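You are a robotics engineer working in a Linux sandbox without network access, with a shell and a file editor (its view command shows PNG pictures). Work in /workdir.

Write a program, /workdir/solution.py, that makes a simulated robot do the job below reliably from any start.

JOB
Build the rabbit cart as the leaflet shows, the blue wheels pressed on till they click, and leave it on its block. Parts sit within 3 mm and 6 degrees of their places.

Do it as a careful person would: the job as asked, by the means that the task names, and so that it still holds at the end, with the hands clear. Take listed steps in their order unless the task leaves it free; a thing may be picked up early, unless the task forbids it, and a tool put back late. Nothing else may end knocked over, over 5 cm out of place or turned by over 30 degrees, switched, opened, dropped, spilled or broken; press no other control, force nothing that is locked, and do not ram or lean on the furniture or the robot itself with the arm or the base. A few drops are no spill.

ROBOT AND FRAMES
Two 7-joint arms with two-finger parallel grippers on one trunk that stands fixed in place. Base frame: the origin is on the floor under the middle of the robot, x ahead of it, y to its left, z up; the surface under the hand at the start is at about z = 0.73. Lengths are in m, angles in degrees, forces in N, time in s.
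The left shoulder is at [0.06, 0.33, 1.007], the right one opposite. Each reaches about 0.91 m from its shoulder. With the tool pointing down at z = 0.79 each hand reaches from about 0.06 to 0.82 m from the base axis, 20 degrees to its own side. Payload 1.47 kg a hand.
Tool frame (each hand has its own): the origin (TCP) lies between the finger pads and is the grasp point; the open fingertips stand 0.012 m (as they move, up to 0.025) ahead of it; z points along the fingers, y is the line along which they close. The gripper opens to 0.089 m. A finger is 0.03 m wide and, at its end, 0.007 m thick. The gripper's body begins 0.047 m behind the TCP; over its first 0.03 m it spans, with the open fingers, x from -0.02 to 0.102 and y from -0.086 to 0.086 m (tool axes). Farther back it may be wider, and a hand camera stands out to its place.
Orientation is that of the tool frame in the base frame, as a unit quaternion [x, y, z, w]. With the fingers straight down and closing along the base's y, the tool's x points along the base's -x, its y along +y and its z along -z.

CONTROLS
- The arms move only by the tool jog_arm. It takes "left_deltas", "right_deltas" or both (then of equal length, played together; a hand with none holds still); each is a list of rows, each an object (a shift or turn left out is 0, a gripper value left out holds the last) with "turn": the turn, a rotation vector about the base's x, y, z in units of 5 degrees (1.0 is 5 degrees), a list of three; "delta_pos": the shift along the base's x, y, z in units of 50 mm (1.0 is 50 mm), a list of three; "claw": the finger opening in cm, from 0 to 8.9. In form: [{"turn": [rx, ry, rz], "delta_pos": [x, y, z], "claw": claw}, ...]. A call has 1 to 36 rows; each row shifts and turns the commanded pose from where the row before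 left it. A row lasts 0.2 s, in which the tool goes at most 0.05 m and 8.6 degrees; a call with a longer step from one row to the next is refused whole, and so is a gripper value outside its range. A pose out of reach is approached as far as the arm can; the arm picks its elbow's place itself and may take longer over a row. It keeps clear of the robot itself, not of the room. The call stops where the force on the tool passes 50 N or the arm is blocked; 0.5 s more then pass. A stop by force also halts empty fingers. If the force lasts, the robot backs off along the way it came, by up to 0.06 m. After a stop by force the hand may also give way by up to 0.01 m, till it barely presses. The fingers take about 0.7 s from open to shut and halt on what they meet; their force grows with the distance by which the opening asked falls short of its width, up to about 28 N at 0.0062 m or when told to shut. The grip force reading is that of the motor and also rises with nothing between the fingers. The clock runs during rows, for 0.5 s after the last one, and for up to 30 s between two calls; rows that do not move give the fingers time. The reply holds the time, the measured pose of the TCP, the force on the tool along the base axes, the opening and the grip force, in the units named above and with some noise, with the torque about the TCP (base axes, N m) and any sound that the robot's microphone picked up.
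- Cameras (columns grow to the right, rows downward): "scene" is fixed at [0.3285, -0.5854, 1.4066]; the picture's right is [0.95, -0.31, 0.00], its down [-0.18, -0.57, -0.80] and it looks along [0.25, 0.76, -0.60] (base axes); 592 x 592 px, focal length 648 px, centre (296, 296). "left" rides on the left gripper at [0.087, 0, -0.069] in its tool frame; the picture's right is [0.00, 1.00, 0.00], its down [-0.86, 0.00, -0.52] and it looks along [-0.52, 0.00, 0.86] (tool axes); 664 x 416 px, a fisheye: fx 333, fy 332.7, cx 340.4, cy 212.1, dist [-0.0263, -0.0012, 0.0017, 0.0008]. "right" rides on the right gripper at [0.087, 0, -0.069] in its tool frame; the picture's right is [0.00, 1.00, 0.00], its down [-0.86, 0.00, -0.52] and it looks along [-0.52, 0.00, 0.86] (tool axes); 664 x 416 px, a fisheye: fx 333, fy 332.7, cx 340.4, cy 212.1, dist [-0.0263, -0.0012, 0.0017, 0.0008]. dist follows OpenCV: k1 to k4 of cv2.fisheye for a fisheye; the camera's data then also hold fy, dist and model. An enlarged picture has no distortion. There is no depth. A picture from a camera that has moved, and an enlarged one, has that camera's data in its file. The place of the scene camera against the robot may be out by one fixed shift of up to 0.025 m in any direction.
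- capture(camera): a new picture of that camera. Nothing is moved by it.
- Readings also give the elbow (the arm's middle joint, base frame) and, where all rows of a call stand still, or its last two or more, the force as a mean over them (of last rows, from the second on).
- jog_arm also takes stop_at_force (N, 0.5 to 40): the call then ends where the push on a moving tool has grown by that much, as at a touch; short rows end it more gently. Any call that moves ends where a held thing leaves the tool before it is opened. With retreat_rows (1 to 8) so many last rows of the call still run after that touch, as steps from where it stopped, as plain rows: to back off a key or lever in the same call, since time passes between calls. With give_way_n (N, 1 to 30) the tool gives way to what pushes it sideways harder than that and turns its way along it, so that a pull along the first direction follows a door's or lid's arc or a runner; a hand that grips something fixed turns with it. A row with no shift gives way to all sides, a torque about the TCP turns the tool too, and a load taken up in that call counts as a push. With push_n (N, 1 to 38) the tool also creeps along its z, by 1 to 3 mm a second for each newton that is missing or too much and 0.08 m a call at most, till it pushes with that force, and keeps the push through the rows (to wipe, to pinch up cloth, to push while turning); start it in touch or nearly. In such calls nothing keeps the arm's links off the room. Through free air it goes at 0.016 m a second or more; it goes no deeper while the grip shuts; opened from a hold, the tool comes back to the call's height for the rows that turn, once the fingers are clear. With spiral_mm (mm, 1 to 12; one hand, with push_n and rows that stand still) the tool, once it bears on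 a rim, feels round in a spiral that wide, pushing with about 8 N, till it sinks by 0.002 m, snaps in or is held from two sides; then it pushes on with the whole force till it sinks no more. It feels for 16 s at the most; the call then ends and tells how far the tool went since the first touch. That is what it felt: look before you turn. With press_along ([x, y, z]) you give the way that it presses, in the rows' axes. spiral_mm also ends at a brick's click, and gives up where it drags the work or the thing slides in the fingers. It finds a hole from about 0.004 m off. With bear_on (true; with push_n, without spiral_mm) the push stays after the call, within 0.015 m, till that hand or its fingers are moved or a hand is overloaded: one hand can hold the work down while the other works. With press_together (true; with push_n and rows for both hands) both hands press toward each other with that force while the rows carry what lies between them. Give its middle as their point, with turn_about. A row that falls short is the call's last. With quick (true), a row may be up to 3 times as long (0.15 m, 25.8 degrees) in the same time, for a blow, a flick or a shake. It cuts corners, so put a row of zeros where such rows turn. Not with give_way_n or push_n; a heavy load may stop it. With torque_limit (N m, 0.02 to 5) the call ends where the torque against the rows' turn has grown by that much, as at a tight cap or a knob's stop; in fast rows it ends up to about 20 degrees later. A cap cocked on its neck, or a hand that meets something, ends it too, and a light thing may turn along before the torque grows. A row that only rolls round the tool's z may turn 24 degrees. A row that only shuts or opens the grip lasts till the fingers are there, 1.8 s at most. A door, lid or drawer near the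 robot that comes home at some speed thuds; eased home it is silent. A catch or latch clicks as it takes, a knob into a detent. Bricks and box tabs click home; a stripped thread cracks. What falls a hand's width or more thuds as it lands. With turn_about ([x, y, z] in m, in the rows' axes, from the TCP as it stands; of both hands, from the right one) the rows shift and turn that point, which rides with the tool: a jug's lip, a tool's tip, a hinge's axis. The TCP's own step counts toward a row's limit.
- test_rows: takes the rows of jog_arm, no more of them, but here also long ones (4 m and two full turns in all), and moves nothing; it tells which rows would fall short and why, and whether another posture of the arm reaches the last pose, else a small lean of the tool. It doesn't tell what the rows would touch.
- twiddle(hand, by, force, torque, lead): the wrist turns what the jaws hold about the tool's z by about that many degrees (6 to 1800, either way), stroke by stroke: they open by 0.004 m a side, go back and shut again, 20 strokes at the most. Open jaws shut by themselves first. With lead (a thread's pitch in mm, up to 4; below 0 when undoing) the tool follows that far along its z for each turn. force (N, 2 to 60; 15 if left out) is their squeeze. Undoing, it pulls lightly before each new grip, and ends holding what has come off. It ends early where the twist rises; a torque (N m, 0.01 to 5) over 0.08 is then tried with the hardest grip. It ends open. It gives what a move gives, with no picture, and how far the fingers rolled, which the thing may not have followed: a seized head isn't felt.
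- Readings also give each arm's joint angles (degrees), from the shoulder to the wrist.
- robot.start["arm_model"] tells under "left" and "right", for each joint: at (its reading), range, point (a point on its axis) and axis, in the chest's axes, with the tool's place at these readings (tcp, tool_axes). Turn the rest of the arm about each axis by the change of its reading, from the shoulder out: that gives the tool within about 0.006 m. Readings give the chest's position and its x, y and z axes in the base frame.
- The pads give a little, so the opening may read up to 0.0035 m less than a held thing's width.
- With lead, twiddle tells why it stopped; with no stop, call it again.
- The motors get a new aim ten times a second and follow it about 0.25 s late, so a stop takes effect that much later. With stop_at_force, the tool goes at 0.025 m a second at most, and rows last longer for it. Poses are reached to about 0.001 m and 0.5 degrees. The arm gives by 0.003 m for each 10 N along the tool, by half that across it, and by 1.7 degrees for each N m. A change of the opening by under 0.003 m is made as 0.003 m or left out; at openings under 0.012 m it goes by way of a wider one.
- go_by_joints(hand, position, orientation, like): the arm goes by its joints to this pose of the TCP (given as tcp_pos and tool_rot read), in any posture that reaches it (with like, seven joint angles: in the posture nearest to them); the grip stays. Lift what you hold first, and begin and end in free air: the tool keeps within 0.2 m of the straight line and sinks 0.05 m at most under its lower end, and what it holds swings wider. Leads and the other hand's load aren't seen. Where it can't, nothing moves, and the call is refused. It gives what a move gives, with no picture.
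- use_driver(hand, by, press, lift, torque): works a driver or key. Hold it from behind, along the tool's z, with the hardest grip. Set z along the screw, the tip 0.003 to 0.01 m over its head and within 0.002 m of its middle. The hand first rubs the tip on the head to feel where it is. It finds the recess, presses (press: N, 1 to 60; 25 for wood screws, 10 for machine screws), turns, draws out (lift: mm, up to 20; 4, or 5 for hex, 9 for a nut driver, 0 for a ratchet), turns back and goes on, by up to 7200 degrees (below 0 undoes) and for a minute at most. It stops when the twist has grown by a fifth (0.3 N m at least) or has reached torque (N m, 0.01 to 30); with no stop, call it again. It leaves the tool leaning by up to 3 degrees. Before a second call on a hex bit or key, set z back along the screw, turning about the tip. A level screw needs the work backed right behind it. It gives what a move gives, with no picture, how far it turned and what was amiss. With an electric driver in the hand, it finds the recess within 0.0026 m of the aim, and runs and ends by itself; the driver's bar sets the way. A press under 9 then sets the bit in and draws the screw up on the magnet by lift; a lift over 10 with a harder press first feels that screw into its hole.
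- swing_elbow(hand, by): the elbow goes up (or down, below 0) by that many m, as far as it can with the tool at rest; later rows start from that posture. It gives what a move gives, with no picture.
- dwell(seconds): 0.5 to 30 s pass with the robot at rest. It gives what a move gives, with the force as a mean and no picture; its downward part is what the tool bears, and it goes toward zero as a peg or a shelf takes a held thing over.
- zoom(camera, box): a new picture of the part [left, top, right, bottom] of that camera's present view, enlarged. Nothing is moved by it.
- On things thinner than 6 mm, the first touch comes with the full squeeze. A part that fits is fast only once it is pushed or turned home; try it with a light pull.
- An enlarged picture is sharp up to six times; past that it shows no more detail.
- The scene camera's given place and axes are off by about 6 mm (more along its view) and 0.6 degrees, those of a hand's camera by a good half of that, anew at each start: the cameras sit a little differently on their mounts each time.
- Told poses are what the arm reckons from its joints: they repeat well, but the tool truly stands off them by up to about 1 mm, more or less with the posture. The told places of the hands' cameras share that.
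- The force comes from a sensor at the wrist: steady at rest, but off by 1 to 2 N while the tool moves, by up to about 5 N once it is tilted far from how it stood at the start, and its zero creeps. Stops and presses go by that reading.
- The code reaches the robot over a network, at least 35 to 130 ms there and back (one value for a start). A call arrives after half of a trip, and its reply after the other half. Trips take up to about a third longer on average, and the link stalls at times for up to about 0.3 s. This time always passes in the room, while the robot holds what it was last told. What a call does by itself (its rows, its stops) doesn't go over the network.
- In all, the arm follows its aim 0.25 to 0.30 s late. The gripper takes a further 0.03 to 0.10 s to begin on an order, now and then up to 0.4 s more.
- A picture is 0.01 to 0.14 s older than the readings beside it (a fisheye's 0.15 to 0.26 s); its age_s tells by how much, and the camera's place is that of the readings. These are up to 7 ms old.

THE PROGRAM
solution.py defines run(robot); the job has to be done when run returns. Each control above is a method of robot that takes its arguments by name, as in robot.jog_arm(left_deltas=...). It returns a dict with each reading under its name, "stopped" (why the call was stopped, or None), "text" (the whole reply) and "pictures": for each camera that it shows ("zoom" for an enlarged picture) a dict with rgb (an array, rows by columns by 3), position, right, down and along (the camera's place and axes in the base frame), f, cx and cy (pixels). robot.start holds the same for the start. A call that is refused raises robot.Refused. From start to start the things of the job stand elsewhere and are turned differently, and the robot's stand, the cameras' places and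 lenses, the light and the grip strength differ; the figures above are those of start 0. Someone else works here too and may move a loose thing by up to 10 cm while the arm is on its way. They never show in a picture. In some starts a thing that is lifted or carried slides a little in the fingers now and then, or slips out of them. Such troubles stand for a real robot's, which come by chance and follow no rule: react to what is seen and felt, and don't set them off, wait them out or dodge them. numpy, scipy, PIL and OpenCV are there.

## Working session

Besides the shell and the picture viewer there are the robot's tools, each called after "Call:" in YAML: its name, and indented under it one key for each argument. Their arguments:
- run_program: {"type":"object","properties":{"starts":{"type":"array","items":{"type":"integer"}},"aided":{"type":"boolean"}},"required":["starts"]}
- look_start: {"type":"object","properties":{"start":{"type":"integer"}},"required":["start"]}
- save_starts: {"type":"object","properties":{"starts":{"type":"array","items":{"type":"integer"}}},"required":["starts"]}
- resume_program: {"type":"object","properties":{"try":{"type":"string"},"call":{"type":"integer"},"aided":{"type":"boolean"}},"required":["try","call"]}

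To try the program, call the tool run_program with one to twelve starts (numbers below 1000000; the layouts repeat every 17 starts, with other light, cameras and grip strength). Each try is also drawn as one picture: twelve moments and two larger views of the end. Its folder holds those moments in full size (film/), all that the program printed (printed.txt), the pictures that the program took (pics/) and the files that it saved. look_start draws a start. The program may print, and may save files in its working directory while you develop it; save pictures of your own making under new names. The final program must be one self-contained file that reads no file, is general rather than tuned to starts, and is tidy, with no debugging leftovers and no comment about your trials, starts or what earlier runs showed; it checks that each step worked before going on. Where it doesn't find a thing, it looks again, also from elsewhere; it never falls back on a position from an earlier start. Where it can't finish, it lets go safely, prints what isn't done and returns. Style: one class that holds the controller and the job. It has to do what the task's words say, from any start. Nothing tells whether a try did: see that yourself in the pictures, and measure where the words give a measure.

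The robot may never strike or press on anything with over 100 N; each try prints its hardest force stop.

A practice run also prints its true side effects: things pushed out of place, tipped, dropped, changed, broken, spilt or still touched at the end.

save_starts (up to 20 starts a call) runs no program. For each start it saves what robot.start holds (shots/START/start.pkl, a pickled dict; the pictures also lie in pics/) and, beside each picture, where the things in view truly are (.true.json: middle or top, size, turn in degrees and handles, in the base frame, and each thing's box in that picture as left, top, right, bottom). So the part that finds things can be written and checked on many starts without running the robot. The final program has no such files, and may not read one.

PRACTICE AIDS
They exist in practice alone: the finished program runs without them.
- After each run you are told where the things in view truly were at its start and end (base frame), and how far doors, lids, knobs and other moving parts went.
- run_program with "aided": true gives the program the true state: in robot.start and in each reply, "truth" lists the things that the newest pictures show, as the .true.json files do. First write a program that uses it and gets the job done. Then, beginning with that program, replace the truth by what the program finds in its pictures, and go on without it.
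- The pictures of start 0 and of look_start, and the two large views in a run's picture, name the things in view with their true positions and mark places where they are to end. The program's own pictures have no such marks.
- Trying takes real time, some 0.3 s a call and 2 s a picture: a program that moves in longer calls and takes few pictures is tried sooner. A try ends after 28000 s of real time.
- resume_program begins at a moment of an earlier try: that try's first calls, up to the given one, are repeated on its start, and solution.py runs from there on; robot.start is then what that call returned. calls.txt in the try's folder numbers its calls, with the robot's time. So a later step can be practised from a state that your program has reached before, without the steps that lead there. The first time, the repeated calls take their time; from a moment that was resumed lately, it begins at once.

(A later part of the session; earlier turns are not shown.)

```bash
cd /workdir && wc -l runs/020_start0/log.txt && sed -n 176,330p runs/020_start0/log.txt | cut -c1-230
```

```text
757 runs/020_start0/log.txt
 158.0   =travel left [-50. 330. 180.](h-90 l-50,-0) e [-0.3 -0.4 -0.2] [-0.3  0.1  0. ] F [ 2.9 -3.7 -0.1]  0.1s
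 160.2   =claw left 14 13.5 0.0s
 160.2 carry_out the rear blue wheel
 160.2  touch_cap left axle 3.62
 161.5   =claw left 0 0.0 0.0s
 166.5    =feel True e [-0.5  0.1  0.3] [-0.1  0.1  0. ] F [ 2.7 -3.3 -0.1]  0.0s
 166.5   =travel left [ 89.5 100.9  33.4](h-90 l-45,-0) e [-0.5  0.1  0.3] [-0.1  0.1  0. ] F [ 2.7 -3.3 -0.1]  0.2s
 166.5   look#25 left f345 located [-0.2  0.2 -0.2]
 166.5   fit axle agree 1.00/111 d [-0.7  0.2  1.6] [0.3 0.3 0.5]
 166.5   fit body agree 0.96/484 d [0. 0. 0.] [-0.  -0.1  0.1]
 168.7   =settle e [ 0.1 -0.2  0.6] [ 0.1 -0.4 -0.2] F [ 2.8 -3.3  0.1]  0.0s
 170.1   =feel True e [ 0.2 -0.1 -0.3] [ 0.3  0.1 -0.2] F [ 2.6 -3.2 -0.1]  0.0s
 170.1  look#26 left f308 located [-0.1 -0.5 -0. ]
 170.1  fit axle agree 0.97/79 d [-0.2 -4.8  0.3] [ 0.5  0.1 -0.4]
 170.1  fit body agree 0.92/733 d [-0.2  0.1 -0. ] [ 0.1  0.  -0.2]
 170.1  fetch the rear blue wheel ['right']
 170.1   =plan wheel plan wheel (51, 1, 300) cost 1.2 pad [ 6.   0.  15.2] tool [-102.6  -78.    44.9] (h89 l34,-0) -> (h90 l30,-0) 0.3s
 170.1    unreachable [ 88.8 -55.7  46.3](h90 l0,-0) right hand would fall short: row 2, 4 (row 2: the arm is stretched; short by 0.004 m and 1.0 degrees; no clear posture reaches the last pose from here; it does with the tool tur
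 170.1   =plan wheel plan wheel (51, 1, 270) cost 3.5 pad [ 6.   0.  15.2] tool [-104.6 -130.    41.1] (h88 l11,-0) -> (h90 l0,-10) 0.4s
 170.1   pick plan wheel (51, 1, 300) cost 1.2 pad [ 6.   0.  15.2] tool [-102.6  -78.    44.9] (h89 l34,-0) -> (h90 l30,-0)
 173.2    =claw right 64 63.9 0.0s
 178.4     =feel True e [-0.6  0.5 -0.1] [-0.1 -0.2  0.1] F [-1.4  0.   0.5]  0.0s
 178.4    =travel right [-102.6  -78.    89.9](h89 l34,-0) e [-0.6  0.5 -0.1] [-0.1 -0.2  0.1] F [-1.4  0.   0.5]  0.4s
 178.4    look#27 right f525 located [-0.3 -0.6 -0.4]
 178.4    fit wheel agree 0.66/102 d [-1.   5.  -0.6] [-4.1  0.6  0.3]
 183.2    =feel True e [ 0.  -0.7  0.7] [0.1 0.3 0.2] F [-1.6 -0.5  0.5]  0.0s
 184.4    =settle e [ 0.2  0.2 -0.2] [0.1 0.3 0.2] F [-1.2 -0.3  0.6]  0.0s
 186.2    =claw right 0 51.3 0.0s
 186.2   insert the rear blue wheel ['right']
 186.2    lift
 188.0     look#28 right f401 located [-0.1  0.   0. ]
 188.0     fit wheel agree 0.85/98 d [ 1.3  0.4 -2. ] [-1.3 -1.3  0.1]
 193.1      stopped: stopped in row 6 (right hand): the force on the tool changed by as much as was asked; the commanded pose now lies on the row's line, as far along as the tool got
 193.1     =feel False e [ 0.3 -0.6  1.7] [ 0.1 -0.1  0. ] F [-1.1 -0.2  0.9] stopped in row 6 (right hand): the force on the tool changed by as much as was asked; the commanded pose now lies on the row's line, as far along as the
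 193.1     !! travel the right hand met something on its way
 193.1    !! insert the right hand met something on its way
 193.1   !! fetch the right hand met something on its way
 193.1  !! carry_out the right hand met something on its way
 193.1 make_safe
 193.1  put_aside
 193.1   set_down [  20.  -140.    25.9](h-27 l90,-0)
 197.6     =feel True e [-0.   0.1 -0.3] [-0. -0.  0.] F [-1.4 -0.3  0. ]  0.0s
 197.6    =travel right [  18.5 -153.1   52.4](h90 l36,-0) e [-0.   0.1 -0.3] [-0. -0.  0.] F [-1.4 -0.3  0. ]  0.0s
 197.6    look#29 right f407 located [0.2 0.2 0.2]
 197.6    fit wheel agree 0.76/101 d [-1.1 -0.3 -1.9] [ 0.2 -0.1 -0.3]
 200.7     stopped: stopped in row 4 (right hand): the force on the tool changed by as much as was asked; the commanded pose now lies on the row's line, as far along as the tool got
 200.7    =feel False e [0.2 0.4 5.1] [-0.2  0.2  0.3] F [-1.5 -0.5  1.3] stopped in row 4 (right hand): the force on the tool changed by as much as was asked; the commanded pose now lies on the row's line, as far along as the too
 200.7    let_go
 201.9     =claw right 60.3 60.3 0.0s
 203.9  park left
 207.7   =travel left [-50. 330. 180.](h-90 l-50,-0) e [-0.   0.3  0.6] [ 0.1  0.1 -0.1] F [ 3.  -3.6  0.1]  0.1s
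 209.7   =claw left 14 14.1 0.0s
 209.7  park right
 212.4   =travel right [ -50. -330.  180.](h90 l50,-0) e [0.2 0.1 0. ] [-0.1 -0.1 -0. ] F [-1.8 -0.4  0.3]  0.1s
 214.8   =claw right 14 13.5 0.0s
 214.8 park left
 214.8 look#30 left f313 located [-0.2  0.4  0.3]
 217.3 look#31 left f314 located [ 0.2 -0.8 -0.4]
 217.3 park left
 220.1  =travel left [-50. 330. 180.](h-90 l-50,-0) e [-0.3  0.4 -1. ] [-0.  -0.1  0.1] F [ 3.  -3.4  0.2]  0.1s
 225.6 park right
 225.6 look#32 right f316 located [ 0.3  0.2 -0.3]
 228.1 look#33 right f317 located [-0.2 -0.3  0.3]
 228.1 park right
 230.9  =travel right [ -50. -330.  180.](h90 l50,-0) e [ 0.4 -0.7 -0.1] [-0.2 -0.2 -0.1] F [-1.9 -0.4  0.4]  0.1s
 231.7  fit body agree 0.80/1126 d [-0.  -0.3 -0.3] [-0.1  0.1 -0. ]
 231.7  fit axle agree 0.97/134 d [ 0.1 -0.2 -0. ] [ 0.4 -0.8  0. ]
 231.7  fit axle agree 0.98/121 d [ 0.1  0.3 -1.5] [-2.3 -1.3 -0.1]
 231.7  fit wheel agree 0.75/110 d [-2.6  0.7 -4.7] [4.1 0.2 0.3]
 231.7  fit wheel agree 0.61/124 d [-0.1 -1.3 -1.2] [-0.4  0.   0.3]
 231.7  fit carrot agree 0.91/65 d [ 3.6 -3.5 -8.5] [-0.5  0.8 -0.4]
 231.7  fit carrot agree 0.48/60 d [ 2.  -1.3 -1.3] [-0.5 -1.2  0. ]
 231.7  fit rabbit agree 0.69/221 d [ -0.5  -0.9 -10.5] [ 0.1 -1.9 -0.1]
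 231.7  search carrot  carrot [ -14.8 -239.9   -0.7] z[-0.   0.2 57.3] x 4.0s
 231.7 =survey 
        body [43.9 -0.4 -0.2] z[-0.   0.1 57.3] x[57.3 -0.1  0. ] 
        axle [88.6 43.1 30.1] z[ -0.2 -57.3   0.3] x 
        axle [-0.6 48.4 29.9] z[ -0.5 -57.3   1.2] x 
        wheel [  17.5 -139.    26.3] z[-0.6 57.2  3.9] x 
        wheel [-104.4 -122.5   26.2] z[ 1.4 56.3 10.5] x 
        carrot [  60.5 -239.5    0.9] z[-0.7 -0.2 57.3] x 
        rabbit [-105.  -194.7   -0. ] z[ 0.  -0.1 57.3] x[57.3 -0.2 -0. ] 
        carrot [ -14.8 -239.9   -0.7] z[-0.   0.2 57.3] x 6.1s
 231.7 carry_out the rear blue wheel
 231.7  touch_cap left axle -0.969
 239.0   =claw left 0 0.0 0.0s
 244.2    =feel True e [0.6 0.5 0.1] [-0.1 -0.2 -0.1] F [ 2.7 -3.   0. ]  0.0s
 244.2   =travel left [88.7 96.2 35.2](h-90 l-45,0) e [0.6 0.5 0.1] [-0.1 -0.2 -0.1] F [ 2.7 -3.   0. ]  0.1s
 244.2   look#34 left f346 located [0.4 0.9 0.6]
 244.2   fit axle agree 1.00/110 d [-0.   0.1 -0. ] [-0.1 -0.3  0.1]
 244.2   fit body agree 0.97/593 d [0.1 0.2 0.3] [ 0.1 -0.1  0. ]
 251.2   =settle e [ 0.4 -0.3 -0.2] [-0.1  0.1 -0. ] F [ 2.4 -3.1  0.1]  0.0s
 252.4   =feel True e [-0.2  0.9 -0.1] [0.  0.  0.1] F [ 2.6 -3.   0.1]  0.0s
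 252.4  look#35 left f314 located [-0.1  0.1 -0.3]
 252.4  fit axle agree 0.98/87 d [ 0.   0.1 -0.1] [-0.3  0.3 -0.1]
 252.4  fit body agree 0.91/743 d [-0.2  0.   0.1] [-0.   0.1 -0.1]
 252.4  fetch the rear blue wheel ['right']
 252.4   =plan wheel plan wheel (51, 1, 300) cost 1.2 pad [ 6.   0.  15.2] tool [  17.7 -152.4   35.5] (h91 l34,0) -> (h90 l30,-0) 0.3s
 252.4   =plan wheel plan wheel (51, 1, 280) cost 2.7 pad [ 6.   0.  15.2] tool [-104.7 -133.5   38.3] (h89 l21,-1) -> (h90 l10,-0) 0.4s
 252.4   pick plan wheel (51, 1, 300) cost 1.2 pad [ 6.   0.  15.2] tool [  17.7 -152.4   35.5] (h91 l34,0) -> (h90 l30,-0)
 255.8    =claw right 64 63.6 0.0s
 258.7    =travel right [  17.7 -152.4   80.5](h91 l34,0) e [-0.   1.  -0.7] [ 0.3 -0.1  0.1] F [-1.5 -0.2  0.4]  0.1s
 258.7    look#36 right f525 located [ 0.1  0.2 -0.1]
 258.7    fit wheel agree 0.95/105 d [ 0.1 -1.2 -0.4] [-4.1  0.2 -0.9]
 263.7    =feel True e [ 0.4 -0.6 -0.5] [-0.1  0.2  0.1] F [-1.5 -0.4  0.7]  0.0s
 263.7    =settle e [ 0.4 -0.6 -0.5] [-0.1  0.2  0.1] F [-1.5 -0.4  0.7]  0.0s
 265.5    =claw right 0 51.9 0.0s
 265.5   insert the rear blue wheel ['right']
 265.5    lift
 267.3     look#37 right f400 located [-0.2 -0.  -0.2]
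 267.3     fit wheel agree 0.83/114 d [ 0.3  0.2 -0. ] [-0.5 -0.   0. ]
 271.9     =feel True e [0.1 0.4 0.4] [ 0.2 -0.  -0.2] F [-1.2 -0.5  0.3]  0.0s
 271.9    =travel right [ 88.7 -88.6  40.9](h91 l34,1) e [0.1 0.4 0.4] [ 0.2 -0.  -0.2] F [-1.2 -0.5  0.3]  0.1s
 271.9     look#38 right f302 located [-0.2  0.2  0. ]
 271.9     fit wheel agree 0.93/82 d [ 0.1 -0.1  0.2] [-0.1  0.2  0.1]
 271.9     fit body agree 0.85/769 d [ 0.1 -0.3  0. ] [ 0.  -0.2  0. ]
 271.9     fit axle agree 0.89/19 d [0.1 0.1 0. ] [ 0.1  0.  -0. ]
 271.9     fit axle agree 0.89/19 d [0.2 0.1 0.1] [ 0.2  0.1 -0.2]
 271.9     fit axle agree 0.71/14 d [-0.   0.5 -0. ] [-0.2  0.  -0.2]
 271.9     fit axle agree 1.00/12 d [0.2 0.6 0.5] [ 3.8  0.4 -3. ]
 271.9    =watch_entry {'gap': 27.49, 'miss': 0.65, 'angle': 0.16} grip [ 5.9  0.3 15.7] [47.2  0.9 32.5] body [43.9 -0.4  0.1] z[-0.1 -0.  57.3] x[57.3 -0.1  0.1] 0.9s
 274.7     =feel True e [ 0.8 -0.3 -0.8] [-0.5  0.2 -0. ] F [-1.5 -0.4  0.1]  0.0s
 275.9     =settle e [0.2 0.1 0.2] [-0.4  0.1 -0.1] F [-1.3 -0.4  0.1]  0.0s
 275.9      look#39 right f302 located [-0.  -0.1  0.1]
 275.9      fit wheel agree 0.93/83 d [-0.4 -0.1 -0.1] [0. 0. 0.]
 275.9      fit body agree 0.86/666 d [-0.  0.  0.] [0. 0. 0.]
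 275.9      fit axle agree 1.00/19 d [-0.   0.1  0. ] [0.4 0.  0. ]
 275.9      fit axle agree 1.00/19 d [-0.2 -0.   0.2] [1.3 0.  0.1]
 275.9      fit axle agree 0.79/14 d [0.  0.2 0. ] [ 0.3  0.  -0.3]
 275.9      fit axle agree 1.00/13 d [ 0.1 -0.1  0.4] [ 4.   0.2 -3.2]
 275.9     =watch_entry {'gap': 15.11, 'miss': 0.25, 'angle': 0.41} grip [ 5.8 -0.1 15.8] [47.2  0.9 32.5] body [43.9 -0.4  0.1] z[-0.1 -0.  57.3] x[57.3 -0.1  0.1] 1.1s
 275.9    =line_up 15 {'gap': 15.11, 'miss': 0.25, 'angle': 0.41} 1.1s
 278.9    =feel True e [-0.6  0.1  0.7] [0. 0. 0.] F [-1.4 -0.3  0.1]  0.0s
 278.9     look#40 right f304 located [ 0.1 -0.1 -0.2]
 278.9     fit wheel agree 0.80/54 d [ 0.1 -0.1  0.3] [-0.6 -0.1  0.1]
 278.9     fit body agree 0.94/587 d [ 0.  -0.3  0.2] [-0.5  0.   0.2]
 278.9     fit axle agree 0.00/2 d [0. 0. 0.] [0. 0. 0.]
 278.9     fit axle agree 0.00/2 d [0. 0. 0.] [0. 0. 0.]
 278.9     fit axle agree 0.89/9 d [0.  0.1 0. ] [ 0.3 -0.  -0.3]
 278.9     fit axle agree 1.00/9 d [ 0.4 -0.4  0.3] [ 2.9 -0.1 -2.4]
 278.9    =watch_entry {'gap': 3.11, 'miss': 0.85, 'angle': 0.55} grip [ 5.9 -0.  15.5] [46.8  0.8 33. ] body [43.9 -0.7  0.3] z[-0.1  0.5 57.3] x[57.3  0.1  0.1] 0.9s
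 278.9    let_go
 281.1     =claw right 60.9 60.9 0.0s
 283.1  touch_cap right wheel
 284.5   =claw right 0 0.0 0.0s
 290.7    =feel True e [-0.5  0.1 -1.2] [ 0.1 -0.3  0.2] F [-1.8 -0.3  0.5]  0.0s
 290.7   =travel right [  88.1 -102.8   37.8](h90 l45,-0) e [-0.5  0.1 -1.2] [ 0.1 -0.3  0.2] F [-1.8 -0.3  0.5]  0.0s
 290.7   look#41 right f339 located [0.  0.3 0.2]
 290.7   fit wheel agree 0.67/99 d [ 0.3 -1.7 -1.7] [ 5.2 -0.9  0.5]
 290.7   fit body agree 0.92/661 d [ 0.1  0.6 -0.4] [ 0.5  0.  -0. ]
 290.7   fit axle agree 0.00/0 d [0. 0. 0.] [0. 0. 0.]
 290.7   fit axle agree 0.00/0 d [0. 0. 0.] [0. 0. 0.]
 290.7   fit axle agree 0.64/14 d [-0.   0.1  0. ] [-0.1  0.   0.1]
 290.7   fit axle agree 0.64/14 d [-0.1  0.1  0.1] [-0.1  0.   0.2]
 294.1   =settle e [ 0.3  0.4 -0.2] [-0.2  0.2  0.1] F [-1.7 -0.7  0.5]  0.0s
```

```bash
cd /workdir && sed -n 1,60p runs/020_start0/log.txt | cut -c1-200; ls runs/020_start0
```

```text
   0.0 set_up
   3.2  =claw right 14 13.5 0.0s
   7.4  =claw left 14 13.5 0.0s
   7.4  =find_board left True [615.5  47.8 747.2] 0.33 0.3s
   7.4  =find_board right True [616.4  45.6 741.9] 0.27 0.3s
   7.4  park left
  10.4   =travel left [-50. 330. 180.](h-90 l-50,-0) e [-0.2 -0.1 -0.5] [-0.2 -0.  -0.4] F [ 2.7 -3.8  0.1]  0.0s
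  11.3  look#0 left f315 located [-0.8  1.7 -1.5]
  13.7  look#1 left f314 located [ 0.5 -2.2  2.4]
  15.3   =claw left 40 39.6 0.0s
  17.1   look#2 left f657 located [-0.1  2.2 -1.7]
  17.1   fit fingers agree 0.54/272 d [ 0.2 -4.2 -1.8] [ 0. -0.  0.]
  17.1  =calibrate left [615.1  50.4 749.8] 0.09 mount [-1.7  0.2 -4.3] 0.6s
  17.1  park left
  20.4   =travel left [-50. 330. 180.](h-90 l-50,-0) e [-0.6 -0.   0.1] [ 0.2  0.1 -0. ] F [ 2.9 -3.7 -0.1]  0.0s
  22.5   =claw left 14 13.5 0.0s
  22.5  park right
  24.5   =travel right [ -50. -330.  180.](h90 l50,-0) e [ 0.1 -0.2 -0.2] [ 0.   0.1 -0.1] F [-1.7 -0.4  0.2]  0.0s
  25.8  look#3 right f317 located [ 1.6  0.4 -0.7]
  28.3  look#4 right f317 located [-0.4 -3.1 -0.1]
  30.0   =claw right 40 39.6 0.0s
  31.8   look#5 right f659 located [-0.3 -2.4  0.5]
  31.8   fit fingers agree 0.53/271 d [ 1.5  0.9 -8. ] [-0. -0.  0.]
  31.8  =calibrate right [614.3  49.9 750.2] 0.14 mount [ 5.  -1.5 -6.3] 0.5s
  31.8  park right
  35.1   =travel right [ -50. -330.  180.](h90 l50,-0) e [-0.2  0.1 -0.1] [-0.2 -0.   0.1] F [-1.6 -0.2  0.2]  0.0s
  37.2   =claw right 14 13.5 0.0s
  37.2  search body  body [45.2  0.2 -0.3] z[-0.  -0.  57.3] x[57.3 -0.   0. ] 6.1s
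  37.2  search axle  axle [-104.8  104.2   25.7] z[ -0.  -57.3  -0.1] x 4.3s
  37.2  search axle  axle [-104.9  249.2   25.6] z[ -0.  -57.3  -0.2] x 3.1s
  37.2  search wheel  wheel [-102.4  -64.6   35.6] z[ 0.7 57.2  3.6] x 3.2s
  37.2  search wheel  wheel [-104.3 -121.2   27.4] z[ 1.8 56.2 10.9] x 3.0s
  37.2  search carrot  carrot [  56.9 -236.     9.4] z[-1.4 -0.7 57.3] x 3.5s
  37.2  search carrot  carrot [ -16.4 -237.2    9.6] z[ 0.2  0.5 57.3] x 3.6s
  37.2  search rabbit  rabbit [-104.5 -193.8   10.5] z[ 1.9 -0.  57.3] x[57.3 -0.2 -1.9] 5.4s
  37.2 =survey 
        body [45.2  0.2 -0.3] z[-0.  -0.  57.3] x[57.3 -0.   0. ] 
        axle [-104.8  104.2   25.7] z[ -0.  -57.3  -0.1] x 
        axle [-104.9  249.2   25.6] z[ -0.  -57.3  -0.2] x 
        wheel [-102.4  -64.6   35.6] z[ 0.7 57.2  3.6] x 
        wheel [-104.3 -121.2   27.4] z[ 1.8 56.2 10.9] x 
        carrot [  56.9 -236.     9.4] z[-1.4 -0.7 57.3] x 
        carrot [ -16.4 -237.2    9.6] z[ 0.2  0.5 57.3] x 
        rabbit [-104.5 -193.8   10.5] z[ 1.9 -0.  57.3] x[57.3 -0.2 -1.9] 32.2s
  37.2 carry_out the rear axle
  37.2  park right
  37.2  fetch the rear axle ['left']
  37.2   =plan axle plan axle (51, 1, 310) cost 1.0 pad [ 9.5  0.  17.7] tool [-104.8  122.8   33.1] (h-90 l-40,0) -> (h-90 l-40,0) 0.3s
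  37.2   =plan axle plan axle (51, 1, 310) cost 1.0 pad [ 9.5  0.  17.7] tool [-104.9  267.8   33.1] (h-90 l-40,0) -> (h-90 l-40,0) 0.3s
  37.2   pick plan axle (51, 1, 310) cost 1.0 pad [ 9.5  0.  17.7] tool [-104.8  122.8   33.1] (h-90 l-40,0) -> (h-90 l-40,0)
  69.8    =claw left 64 63.6 0.0s
  72.7    =travel left [-104.8  122.8   78.1](h-90 l-40,0) e [ 0.2 -0.1 -0.5] [-0.  -0.3 -0.2] F [ 2.3 -3.3  0. ]  0.1s
  72.7    look#6 left f555 located [ 0.2 -0.1  0.1]
  72.7    fit axle agree 0.98/239 d [-0.  -0.1 -0.2] [ 0.  -0.5  0. ]
  77.7    =feel True e [ 0.2  0.2 -0.4] [-0.   0.2 -0.2] F [ 2.1 -3.3  0. ]  0.0s
  77.7    =settle e [ 0.2  0.2 -0.4] [-0.   0.2 -0.2] F [ 2.1 -3.3  0. ]  0.0s
  79.4    =claw left 0 50.7 0.0s
  79.4   insert the rear axle ['left']
  79.4    lift
  81.2     look#7 left f413 located [-0.2  0.3 -0.2]
calls.txt
film
film.png
log.txt
pics
printed.txt
solution.py
views.pkl
```

```bash
cd /workdir && cat src/2_vision.py
```

```text
# ---------------------------------------------------------------- pictures

TINTS = {"mat": (-0.33, -0.13), "green": (-0.45, -0.62), "red": (1.1, 0.0), "orange": (0.62, -0.9),
         "blue": (-0.55, 0.52), "card": (0.18, -0.42), "yellow": (0.2, -1.35), "grey": (0.0, -0.05)}
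COLOURS = [*TINTS, "dark", "bright"]


def make_view(picture, camera, cast):
    """A picture with a likeness map for each colour; the mat's own tint tells the colour cast."""
    rgb = cv2.GaussianBlur(picture["rgb"].astype(np.float32), (0, 0), 0.8)
    light = np.log(rgb + 8)
    tint = np.dstack([light[..., 0] - light[..., 1], light[..., 2] - light[..., 1]])
    sparse = tint[::4, ::4].reshape(-1, 2) - TINTS["mat"]
    for radius in (0.16, 0.12, 0.08):
        near = np.linalg.norm(sparse - cast, axis=1) < radius
        if near.mean() > 0.02:
            cast = np.median(sparse[near], axis=0)
    tint = (tint - np.float32(cast)) * np.clip((rgb.max(2, keepdims=True) - 12) / 24, 0, 1)
    nearness = {name: (0.004 + ((tint - np.float32(value)) ** 2).sum(2)) ** -3 for name, value in TINTS.items()}
    total = sum(nearness.values())
    likeness = {name: value / total for name, value in nearness.items()}
    likeness["dark"], likeness["bright"] = 4 - light.max(2), light.max(2) - 4.5
    return Record(rgb=rgb, likeness=likeness, cast=cast, camera=camera, f=picture["f"], hands=[],
                  middle=np.array([picture["cx"], picture["cy"]]) - 0.5, size=np.array(rgb.shape[1::-1]))


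def camera_of(picture):
    u, _, v = np.linalg.svd(np.column_stack([picture["right"], picture["down"], picture["along"]]))
    return frame(u @ v, picture["position"])


def project(view, points):
    """Pixels and depths of points."""
    local = mapped(inverse(view.camera), points)
    depth = np.maximum(local[..., 2], 1e-4)
    return view.middle + view.f * local[..., :2] / depth[..., None], depth


def rays(view, pixels):
    flat = (np.asarray(pixels) - view.middle) / view.f
    return unit(np.concatenate([flat, np.ones_like(flat[..., :1])], -1)) @ view.camera[:3, :3].T


def in_picture(view, pixels, margin=0):
    return ((pixels >= margin) & (pixels <= view.size - 1 - margin)).all(-1)


def sample(image, pixels):
    return map_coordinates(image, [pixels[..., 1], pixels[..., 0]], order=1, mode="nearest")


def first_hits(view, pixels, things):
    """Distance, colour and index of the thing that each pixel shows first."""
    directions = rays(view, pixels)
    distance = np.full(len(pixels), np.inf)
    colour, owner = np.full(len(pixels), "grey", "U6"), np.full(len(pixels), -1)
    for number, item in enumerate(things):
        eye = mapped(inverse(item.pose), view.camera[:3, 3])
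        local = directions @ item.pose[:3, :3]
        for part in item.pieces:
            to_centre = part.centre - eye
            near = np.flatnonzero(to_centre @ to_centre - (local @ to_centre) ** 2 < part.radius ** 2)
            slope = local[near] @ part.planes[:, :3].T + 1e-12
            crossing = -(part.planes[:, :3] @ eye + part.planes[:, 3]) / slope
            enter = np.where(slope < 0, crossing, -np.inf).max(1)
            leave = np.where(slope > 0, crossing, np.inf).min(1)
            hit = (enter > 0.02) & (enter < leave) & (enter < distance[near])
            distance[near[hit]], colour[near[hit]], owner[near[hit]] = enter[hit], part.colour, number
    return distance, colour, owner


def outline(view, item, others):
    """Points of a thing's outline that show as colour edges, with the colours on both sides."""
    points, outward, inner = [np.zeros((0, 3))], [np.zeros((0, 2))], []
    for part in item.pieces:
        corners = mapped(item.pose, part.corners)
        pixels, depth = project(view, corners)
        if depth.min() < 0.01:
            continue
        order = cv2.convexHull(np.float32(pixels), returnPoints=False)[:, 0]
        after = np.roll(order, -1)
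        sides = pixels[after] - pixels[order]
        lengths = np.linalg.norm(sides, axis=1)
        ends = np.cumsum(lengths)
        along = np.arange(2, ends[-1], max(4, view.f * MM / depth.mean()))
        k = np.searchsorted(ends, along)
        share = (1 - (ends[k] - along) / lengths[k])[:, None]
        points.append(corners[order[k]] * (1 - share) + corners[after[k]] * share)
        outward.append(unit(sides[k, ::-1] * (1, -1)))
        inner += [part.colour] * len(k)
    points, outward, inner = np.vstack(points), np.vstack(outward), np.array(inner, "U6")
    pixels, _ = project(view, points)
    keep = in_picture(view, pixels, 6)
    points, outward, inner, pixels = points[keep], outward[keep], inner[keep], pixels[keep]
    things = [item] + others + view.hands
    _, shown, owner = first_hits(view, pixels - 2.5 * outward, things)
    beyond, outer, _ = first_hits(view, pixels + 2.5 * outward, things)
    _, _, rim_owner = first_hits(view, pixels - 0.2 * outward, things)
    distance = np.linalg.norm(points - view.camera[:3, 3], axis=1)
    keep = (shown == inner) & (owner == 0) & (rim_owner == 0) & (outer != inner) & (beyond > distance - 4 * MM)
    return points[keep], outward[keep], inner[keep], outer[keep]


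def peak(values, index):
    """Where between its neighbours each row's greatest value lies."""
    row = np.arange(len(values))
    before, top, after = (values[row, np.clip(index + k, 0, values.shape[1] - 1)] for k in (-1, 0, 1))
    return index + np.clip(0.5 * (after - before) / np.maximum(2 * top - before - after, 1e-9), -0.5, 0.5)


def sightings(view, points, pixels, across):
    """For points seen on lines through `pixels`: the planes through the camera that they lie in."""
    normals = unit(np.cross(rays(view, pixels), rays(view, pixels + across[:, ::-1] * (1, -1))))
    pixel = project(view, points)[1] / view.f
    return np.c_[points, normals, normals @ view.camera[:3, 3], 0.4 * pixel + 0.03 * MM]


def edge_sightings(view, item, others, reach):
    """Looks up to `reach` across a thing's outline for its edges; also counts the places tried."""
    points, outward, inner, outer = outline(view, item, others)
    if not len(points):
        return np.zeros((0, 8)), 0
    pixels, depth = project(view, points)
    span = np.clip(reach * view.f / depth, 2.5, 70)[:, None]
    steps = np.arange(-int(span.max()) - 4, int(span.max()) + 5)
    line = pixels[:, None] + steps[:, None] * outward[:, None]
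    contrast = np.zeros(line.shape[:2])
    for name, likeness in view.likeness.items():
        for side, sign in ((inner == name, 0.5), (outer == name, -0.5)):
            contrast[side] += sign * sample(likeness, line[side])
    score = sum(np.roll(contrast, k, 1) - np.roll(contrast, -k, 1) for k in (1, 2, 3)) / 3
    score *= (abs(steps) <= span) * (1 - 0.3 * abs(steps) / span)
    best = score.argmax(1)
    fine = np.arange(-3, 3.1, 0.5)
    line = pixels[:, None] + (steps[best, None] + fine)[..., None] * outward[:, None]
    colours = np.stack([sample(view.rgb[..., k], line) for k in range(3)], -1)
    change = np.einsum("nsk,nk->ns", colours[:, 2:] - colours[:, :-2], unit(colours[:, -1] - colours[:, 0]))
    offset = steps[best] - 2.5 + 0.5 * peak(change, change[:, 1:-1].argmax(1) + 1)
    found = score.max(1) > 0.28
    return sightings(view, points, pixels + offset[:, None] * outward, outward)[found], len(points)


def grid_sightings(view, reach):
    """Looks up to `reach` across the mat's grid lines for their bright ridges."""
    xs, ys = np.arange(-150, 151, 20), np.arange(-270, 271, 20)
    along_y = [(x, y + k, 0) for x in xs for y in ys[:-1] for k in (5, 10, 15)]
    along_x = [(x + k, y, 0) for x in xs[:-1] for y in ys for k in (5, 10, 15)]
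    points = np.array(along_y + along_x) * MM
    directions = np.repeat([Y, X], [len(along_y), len(along_x)], axis=0)
    pixels, depth = project(view, points)
    tangent = unit(project(view, points + 0.1 * MM * directions)[0] - pixels)
    across = tangent[:, ::-1] * (1, -1)
    scale = abs(((project(view, points + MM * np.cross(directions, Z))[0] - pixels) * across).sum(1))
    mat = cv2.erode(cv2.blur(view.likeness["mat"], (7, 7)), np.ones((9, 9), np.uint8))
    keep = in_picture(view, pixels, 8) & (sample(mat, pixels) > 0.6) & (scale > 0.6)
    if keep.sum() < 30:
        return np.zeros((0, 8)), 0
    points, pixels, tangent, across, scale = (a[keep] for a in (points, pixels, tangent, across, scale))
    grey, blur = np.log(view.rgb.mean(2) + 8), max(0.6, 0.25 * np.median(scale))
    ridges = gaussian_filter(grey, blur) - gaussian_filter(grey, 2 + 2 * blur)
    span = np.maximum(reach / MM * scale, 2)[:, None]
    steps = np.arange(-span.max() - 1, span.max() + 1, 0.5)
    line = pixels[:, None] + steps[:, None] * across[:, None]
    ridge = sum(sample(ridges, line + k * tangent[:, None]) for k in (-3, -1.5, 0, 1.5, 3)) / 5
    best = (ridge * (abs(steps) <= span)).argmax(1)
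    offset = steps[0] + 0.5 * peak(ridge, best)
    found = ridge[np.arange(len(best)), best] > 0.008
    return sightings(view, points, pixels + offset[:, None] * across, across)[found], len(points)


def fit_pose(find, pose, centre, reaches, shift, tilt):
    """Moves a pose till the points that find(pose, reach) gives lie in their planes.

    The pose is expected within `shift` (m) at `centre` and `tilt` (degrees) of where it starts.
    Gives the pose, the share of the places tried that agree with it, and their number.
    """
    stiffness = np.diag(1 / np.r_[np.ones(3) * shift, np.ones(3) * np.radians(tilt)] ** 2)
    moved = np.zeros(6)
    for reach in reaches:
        seen, tried = find(pose, reach)
        if len(seen) < 8:
            return pose, 0.0, tried
        points, normals, offsets, noise = seen[:, :3], seen[:, 3:6], seen[:, 6], seen[:, 7]
        error = (points * normals).sum(1) - offsets
        slopes = np.c_[normals, np.cross(points - centre, normals)]
        step = np.zeros(6)
        for tolerance in reach * 0.6 ** np.arange(1, 7):
            weights = 0.1 / noise ** 2 / (1 + ((error + slopes @ step) / np.maximum(tolerance, noise)) ** 2)
            step = -np.linalg.solve((slopes.T * weights) @ slopes + stiffness,
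                                    slopes.T @ (weights * error) + stiffness @ moved)
        pose = shifted(turned(pose, Rotation.from_rotvec(step[3:]).as_matrix(), centre), step[:3])
        centre, moved = centre + step[:3], moved + step
    agree = abs(error + slopes @ step) < 2 * noise + 0.15 * MM
    return pose, agree.sum() / tried, tried


def fit_thing(item, views, others, reach=5 * MM, shift=3 * MM, tilt=4):
    """Fits a thing's outline to the pictures; gives its pose, how well it agrees and on how many points."""
    def find(pose, within):
        seen = [edge_sightings(view, Record(pieces=item.pieces, pose=pose), others, within) for view in views]
        return np.vstack([rows for rows, _ in seen]), sum(tried for _, tried in seen)

    centre = mapped(item.pose, np.mean([part.centre for part in item.pieces], axis=0))
    reaches = [reach * 0.5 ** k for k in range(5) if reach * 0.5 ** k > MM] + [MM, 0.7 * MM]
    return fit_pose(find, item.pose, centre, reaches, shift, tilt)


def fit_camera(view, find, reaches, shift, tilt):
    """Moves a view's camera till the board is seen where it is; tells whether that worked."""
    camera = view.camera

    def in_old_frame(pose, reach):
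        view.camera = inverse(pose) @ camera
        seen, tried = find(view, reach)
        normals = seen[:, 3:6] @ pose[:3, :3].T
        return np.c_[mapped(pose, seen[:, :3]), normals, normals @ camera[:3, 3], seen[:, 7]], tried

    pose, agreement, _ = fit_pose(in_old_frame, np.eye(4), camera[:3, 3], reaches, shift, tilt)
    view.camera = inverse(pose) @ camera if agreement > 0.5 else camera
    return agreement > 0.5


def evidence(view, known):
    """For each colour a map from -1 to 1 of where it shows; 0 where known things explain the picture."""
    grid = np.stack(np.meshgrid(*(np.arange(1.5, side, 4) for side in view.size)), -1)
    expected = first_hits(view, grid.reshape(-1, 2), known + view.hands)[1].reshape(grid.shape[:2])
    explained = np.zeros(view.rgb.shape[:2], bool)
    for name in set(expected.ravel()) - {"mat"}:
        near = cv2.resize(cv2.dilate(np.uint8(expected == name), None), tuple(map(int, view.size)))
        explained |= (near > 0) & (view.likeness[name] > 0.25)
    return np.stack([np.where(explained, 0, 2 * np.clip(view.likeness[name], 0, 1) - 1) for name in COLOURS])


def cover(kind, rotations, centres, views, maps, count):
    """For each of many poses: how much of the thing's skin shows in its own colours."""
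    model = SHAPES[kind]
    chosen = np.linspace(0, len(model.skin) - 1, count).astype(int)
    channels = np.array([COLOURS.index(name) for name in model.colours[chosen]])
    points = (model.skin[chosen] - model.centre) @ rotations.transpose(0, 2, 1) + centres[:, None]
    normals = model.normals[chosen] @ rotations.transpose(0, 2, 1)
    total = np.zeros(len(centres))
    for view, found in zip(views, maps):
        pixels = project(view, points)[0]
        facing = np.maximum((normals * unit(view.camera[:3, 3] - points)).sum(-1), 0) * in_picture(view, pixels)
        column, row = np.clip(pixels + 0.5, 0, view.size - 1).astype(int).transpose(2, 0, 1)
        total += (facing * found[channels, row, column]).mean(1)
    return total


def guesses(kind, views, maps, random):
    """Turns and centres to start a search from, on the rays of unexplained pixels in the thing's colour."""
    channel, points = COLOURS.index(MARKS[kind]), [np.zeros((0, 3))]
    for view, found in zip(views, maps):
        spots = np.argwhere(cv2.erode(np.uint8(found[channel] > 0.3), None))[:, ::-1]
        if len(spots):
            directions, eye = rays(view, random.choice(spots, 8000)), view.camera[:3, 3]
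            heights = 0.11 * random.random(len(directions)) ** 2
            points.append(eye + directions * ((heights - eye[2]) / directions[:, 2])[:, None])
    points = np.vstack(points)
    points = points[(abs(points[:, :2]) < (0.2, 0.36)).all(1)]
    votes = random.random(len(points)) / 2
    for view, found in zip(views, maps):
        pixels = project(view, points)[0]
        votes += sample(found[channel], pixels) * in_picture(view, pixels)
    points = np.repeat(points[np.argsort(-votes)[:600]], 6, axis=0)
    rotations = Rotation.from_quat(random.normal(size=(len(points) + 1, 4))).as_matrix()[1:]
    model = SHAPES[kind]
    marks = random.choice(model.skin[model.colours == MARKS[kind]], len(points)) - model.centre
    return rotations, points - np.einsum("nij,nj->ni", rotations, marks)


def search(kind, views, known, near=None):
    """The pose in which a thing best explains the pictures, anywhere or close to `near`; else None."""
    random, model = np.random.default_rng(0), SHAPES[kind]
    maps = [evidence(view, known) for view in views]

    def scatter(rotations, centres, copies, shift, tilt):
        count = len(centres) * copies
        spread = random.random((count, 1)) * (np.arange(count) % copies > 0)[:, None]
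        turns = Rotation.from_rotvec(spread * random.normal(0, np.radians(tilt), (count, 3))).as_matrix()
        rotations = turns @ np.repeat(rotations, copies, axis=0)
        centres = np.repeat(centres, copies, axis=0) + spread * random.normal(0, shift, (count, 3))
        if near is None:
            foot = (rotations[:, 2] @ (model.corners - model.centre).T).min(1)
            centres[:, 2] = np.maximum(centres[:, 2], -foot - 0.02 * (abs(centres[:, :2]) > (0.16, 0.28)).any(1))
        return rotations, centres, cover(kind, rotations, centres, views, maps, 250)

    if near is None:
        rotations, centres = guesses(kind, views, maps, random)
        if not len(centres):
            return None
        rotations, centres, scores = scatter(rotations, centres, 1, 0, 0)
    else:
        rotations, centres, scores = scatter(near[None, :3, :3], mapped(near, [model.centre]), 2000, 15 * MM, 20)
    for keep, shift, tilt in [(60, 12, 40), (50, 10, 30), (40, 8, 25), (30, 6, 20), (20, 5, 15),
                              (16, 4, 10), (12, 3, 8), (10, 2, 6), (10, 2, 4)]:
        best = np.argsort(-scores)[:keep]
        copies = 900 // keep
        rotations, centres, scores = scatter(rotations[best], centres[best], copies, shift * MM, tilt)
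        best = scores.reshape(keep, copies).argmax(1) + copies * np.arange(keep)
        rotations, centres, scores = rotations[best], centres[best], scores[best]
    halves = [np.eye(3)] + [turn(axis, 180) for axis in (X, Y, Z)]
    rotations = np.array([rotation @ half for rotation in rotations for half in halves])
    centres = np.repeat(centres, len(halves), axis=0)
    fits = []
    for k in np.argsort(-cover(kind, rotations, centres, views, maps, len(model.skin)))[:6]:
        start = thing(kind, frame(rotations[k], centres[k] - rotations[k] @ model.centre))
        pose, agreement, tried = fit_thing(start, views, known, 6 * MM, 8 * MM, 15)
        area = cover(kind, pose[None, :3, :3], mapped(pose, [model.centre]), views, maps, len(model.skin))[0]
        if agreement > 0.5 and tried > 40 and area > 0.03:
            fits.append((agreement * area, pose))
    return max(fits, key=lambda fit: fit[0])[1] if fits else None
```

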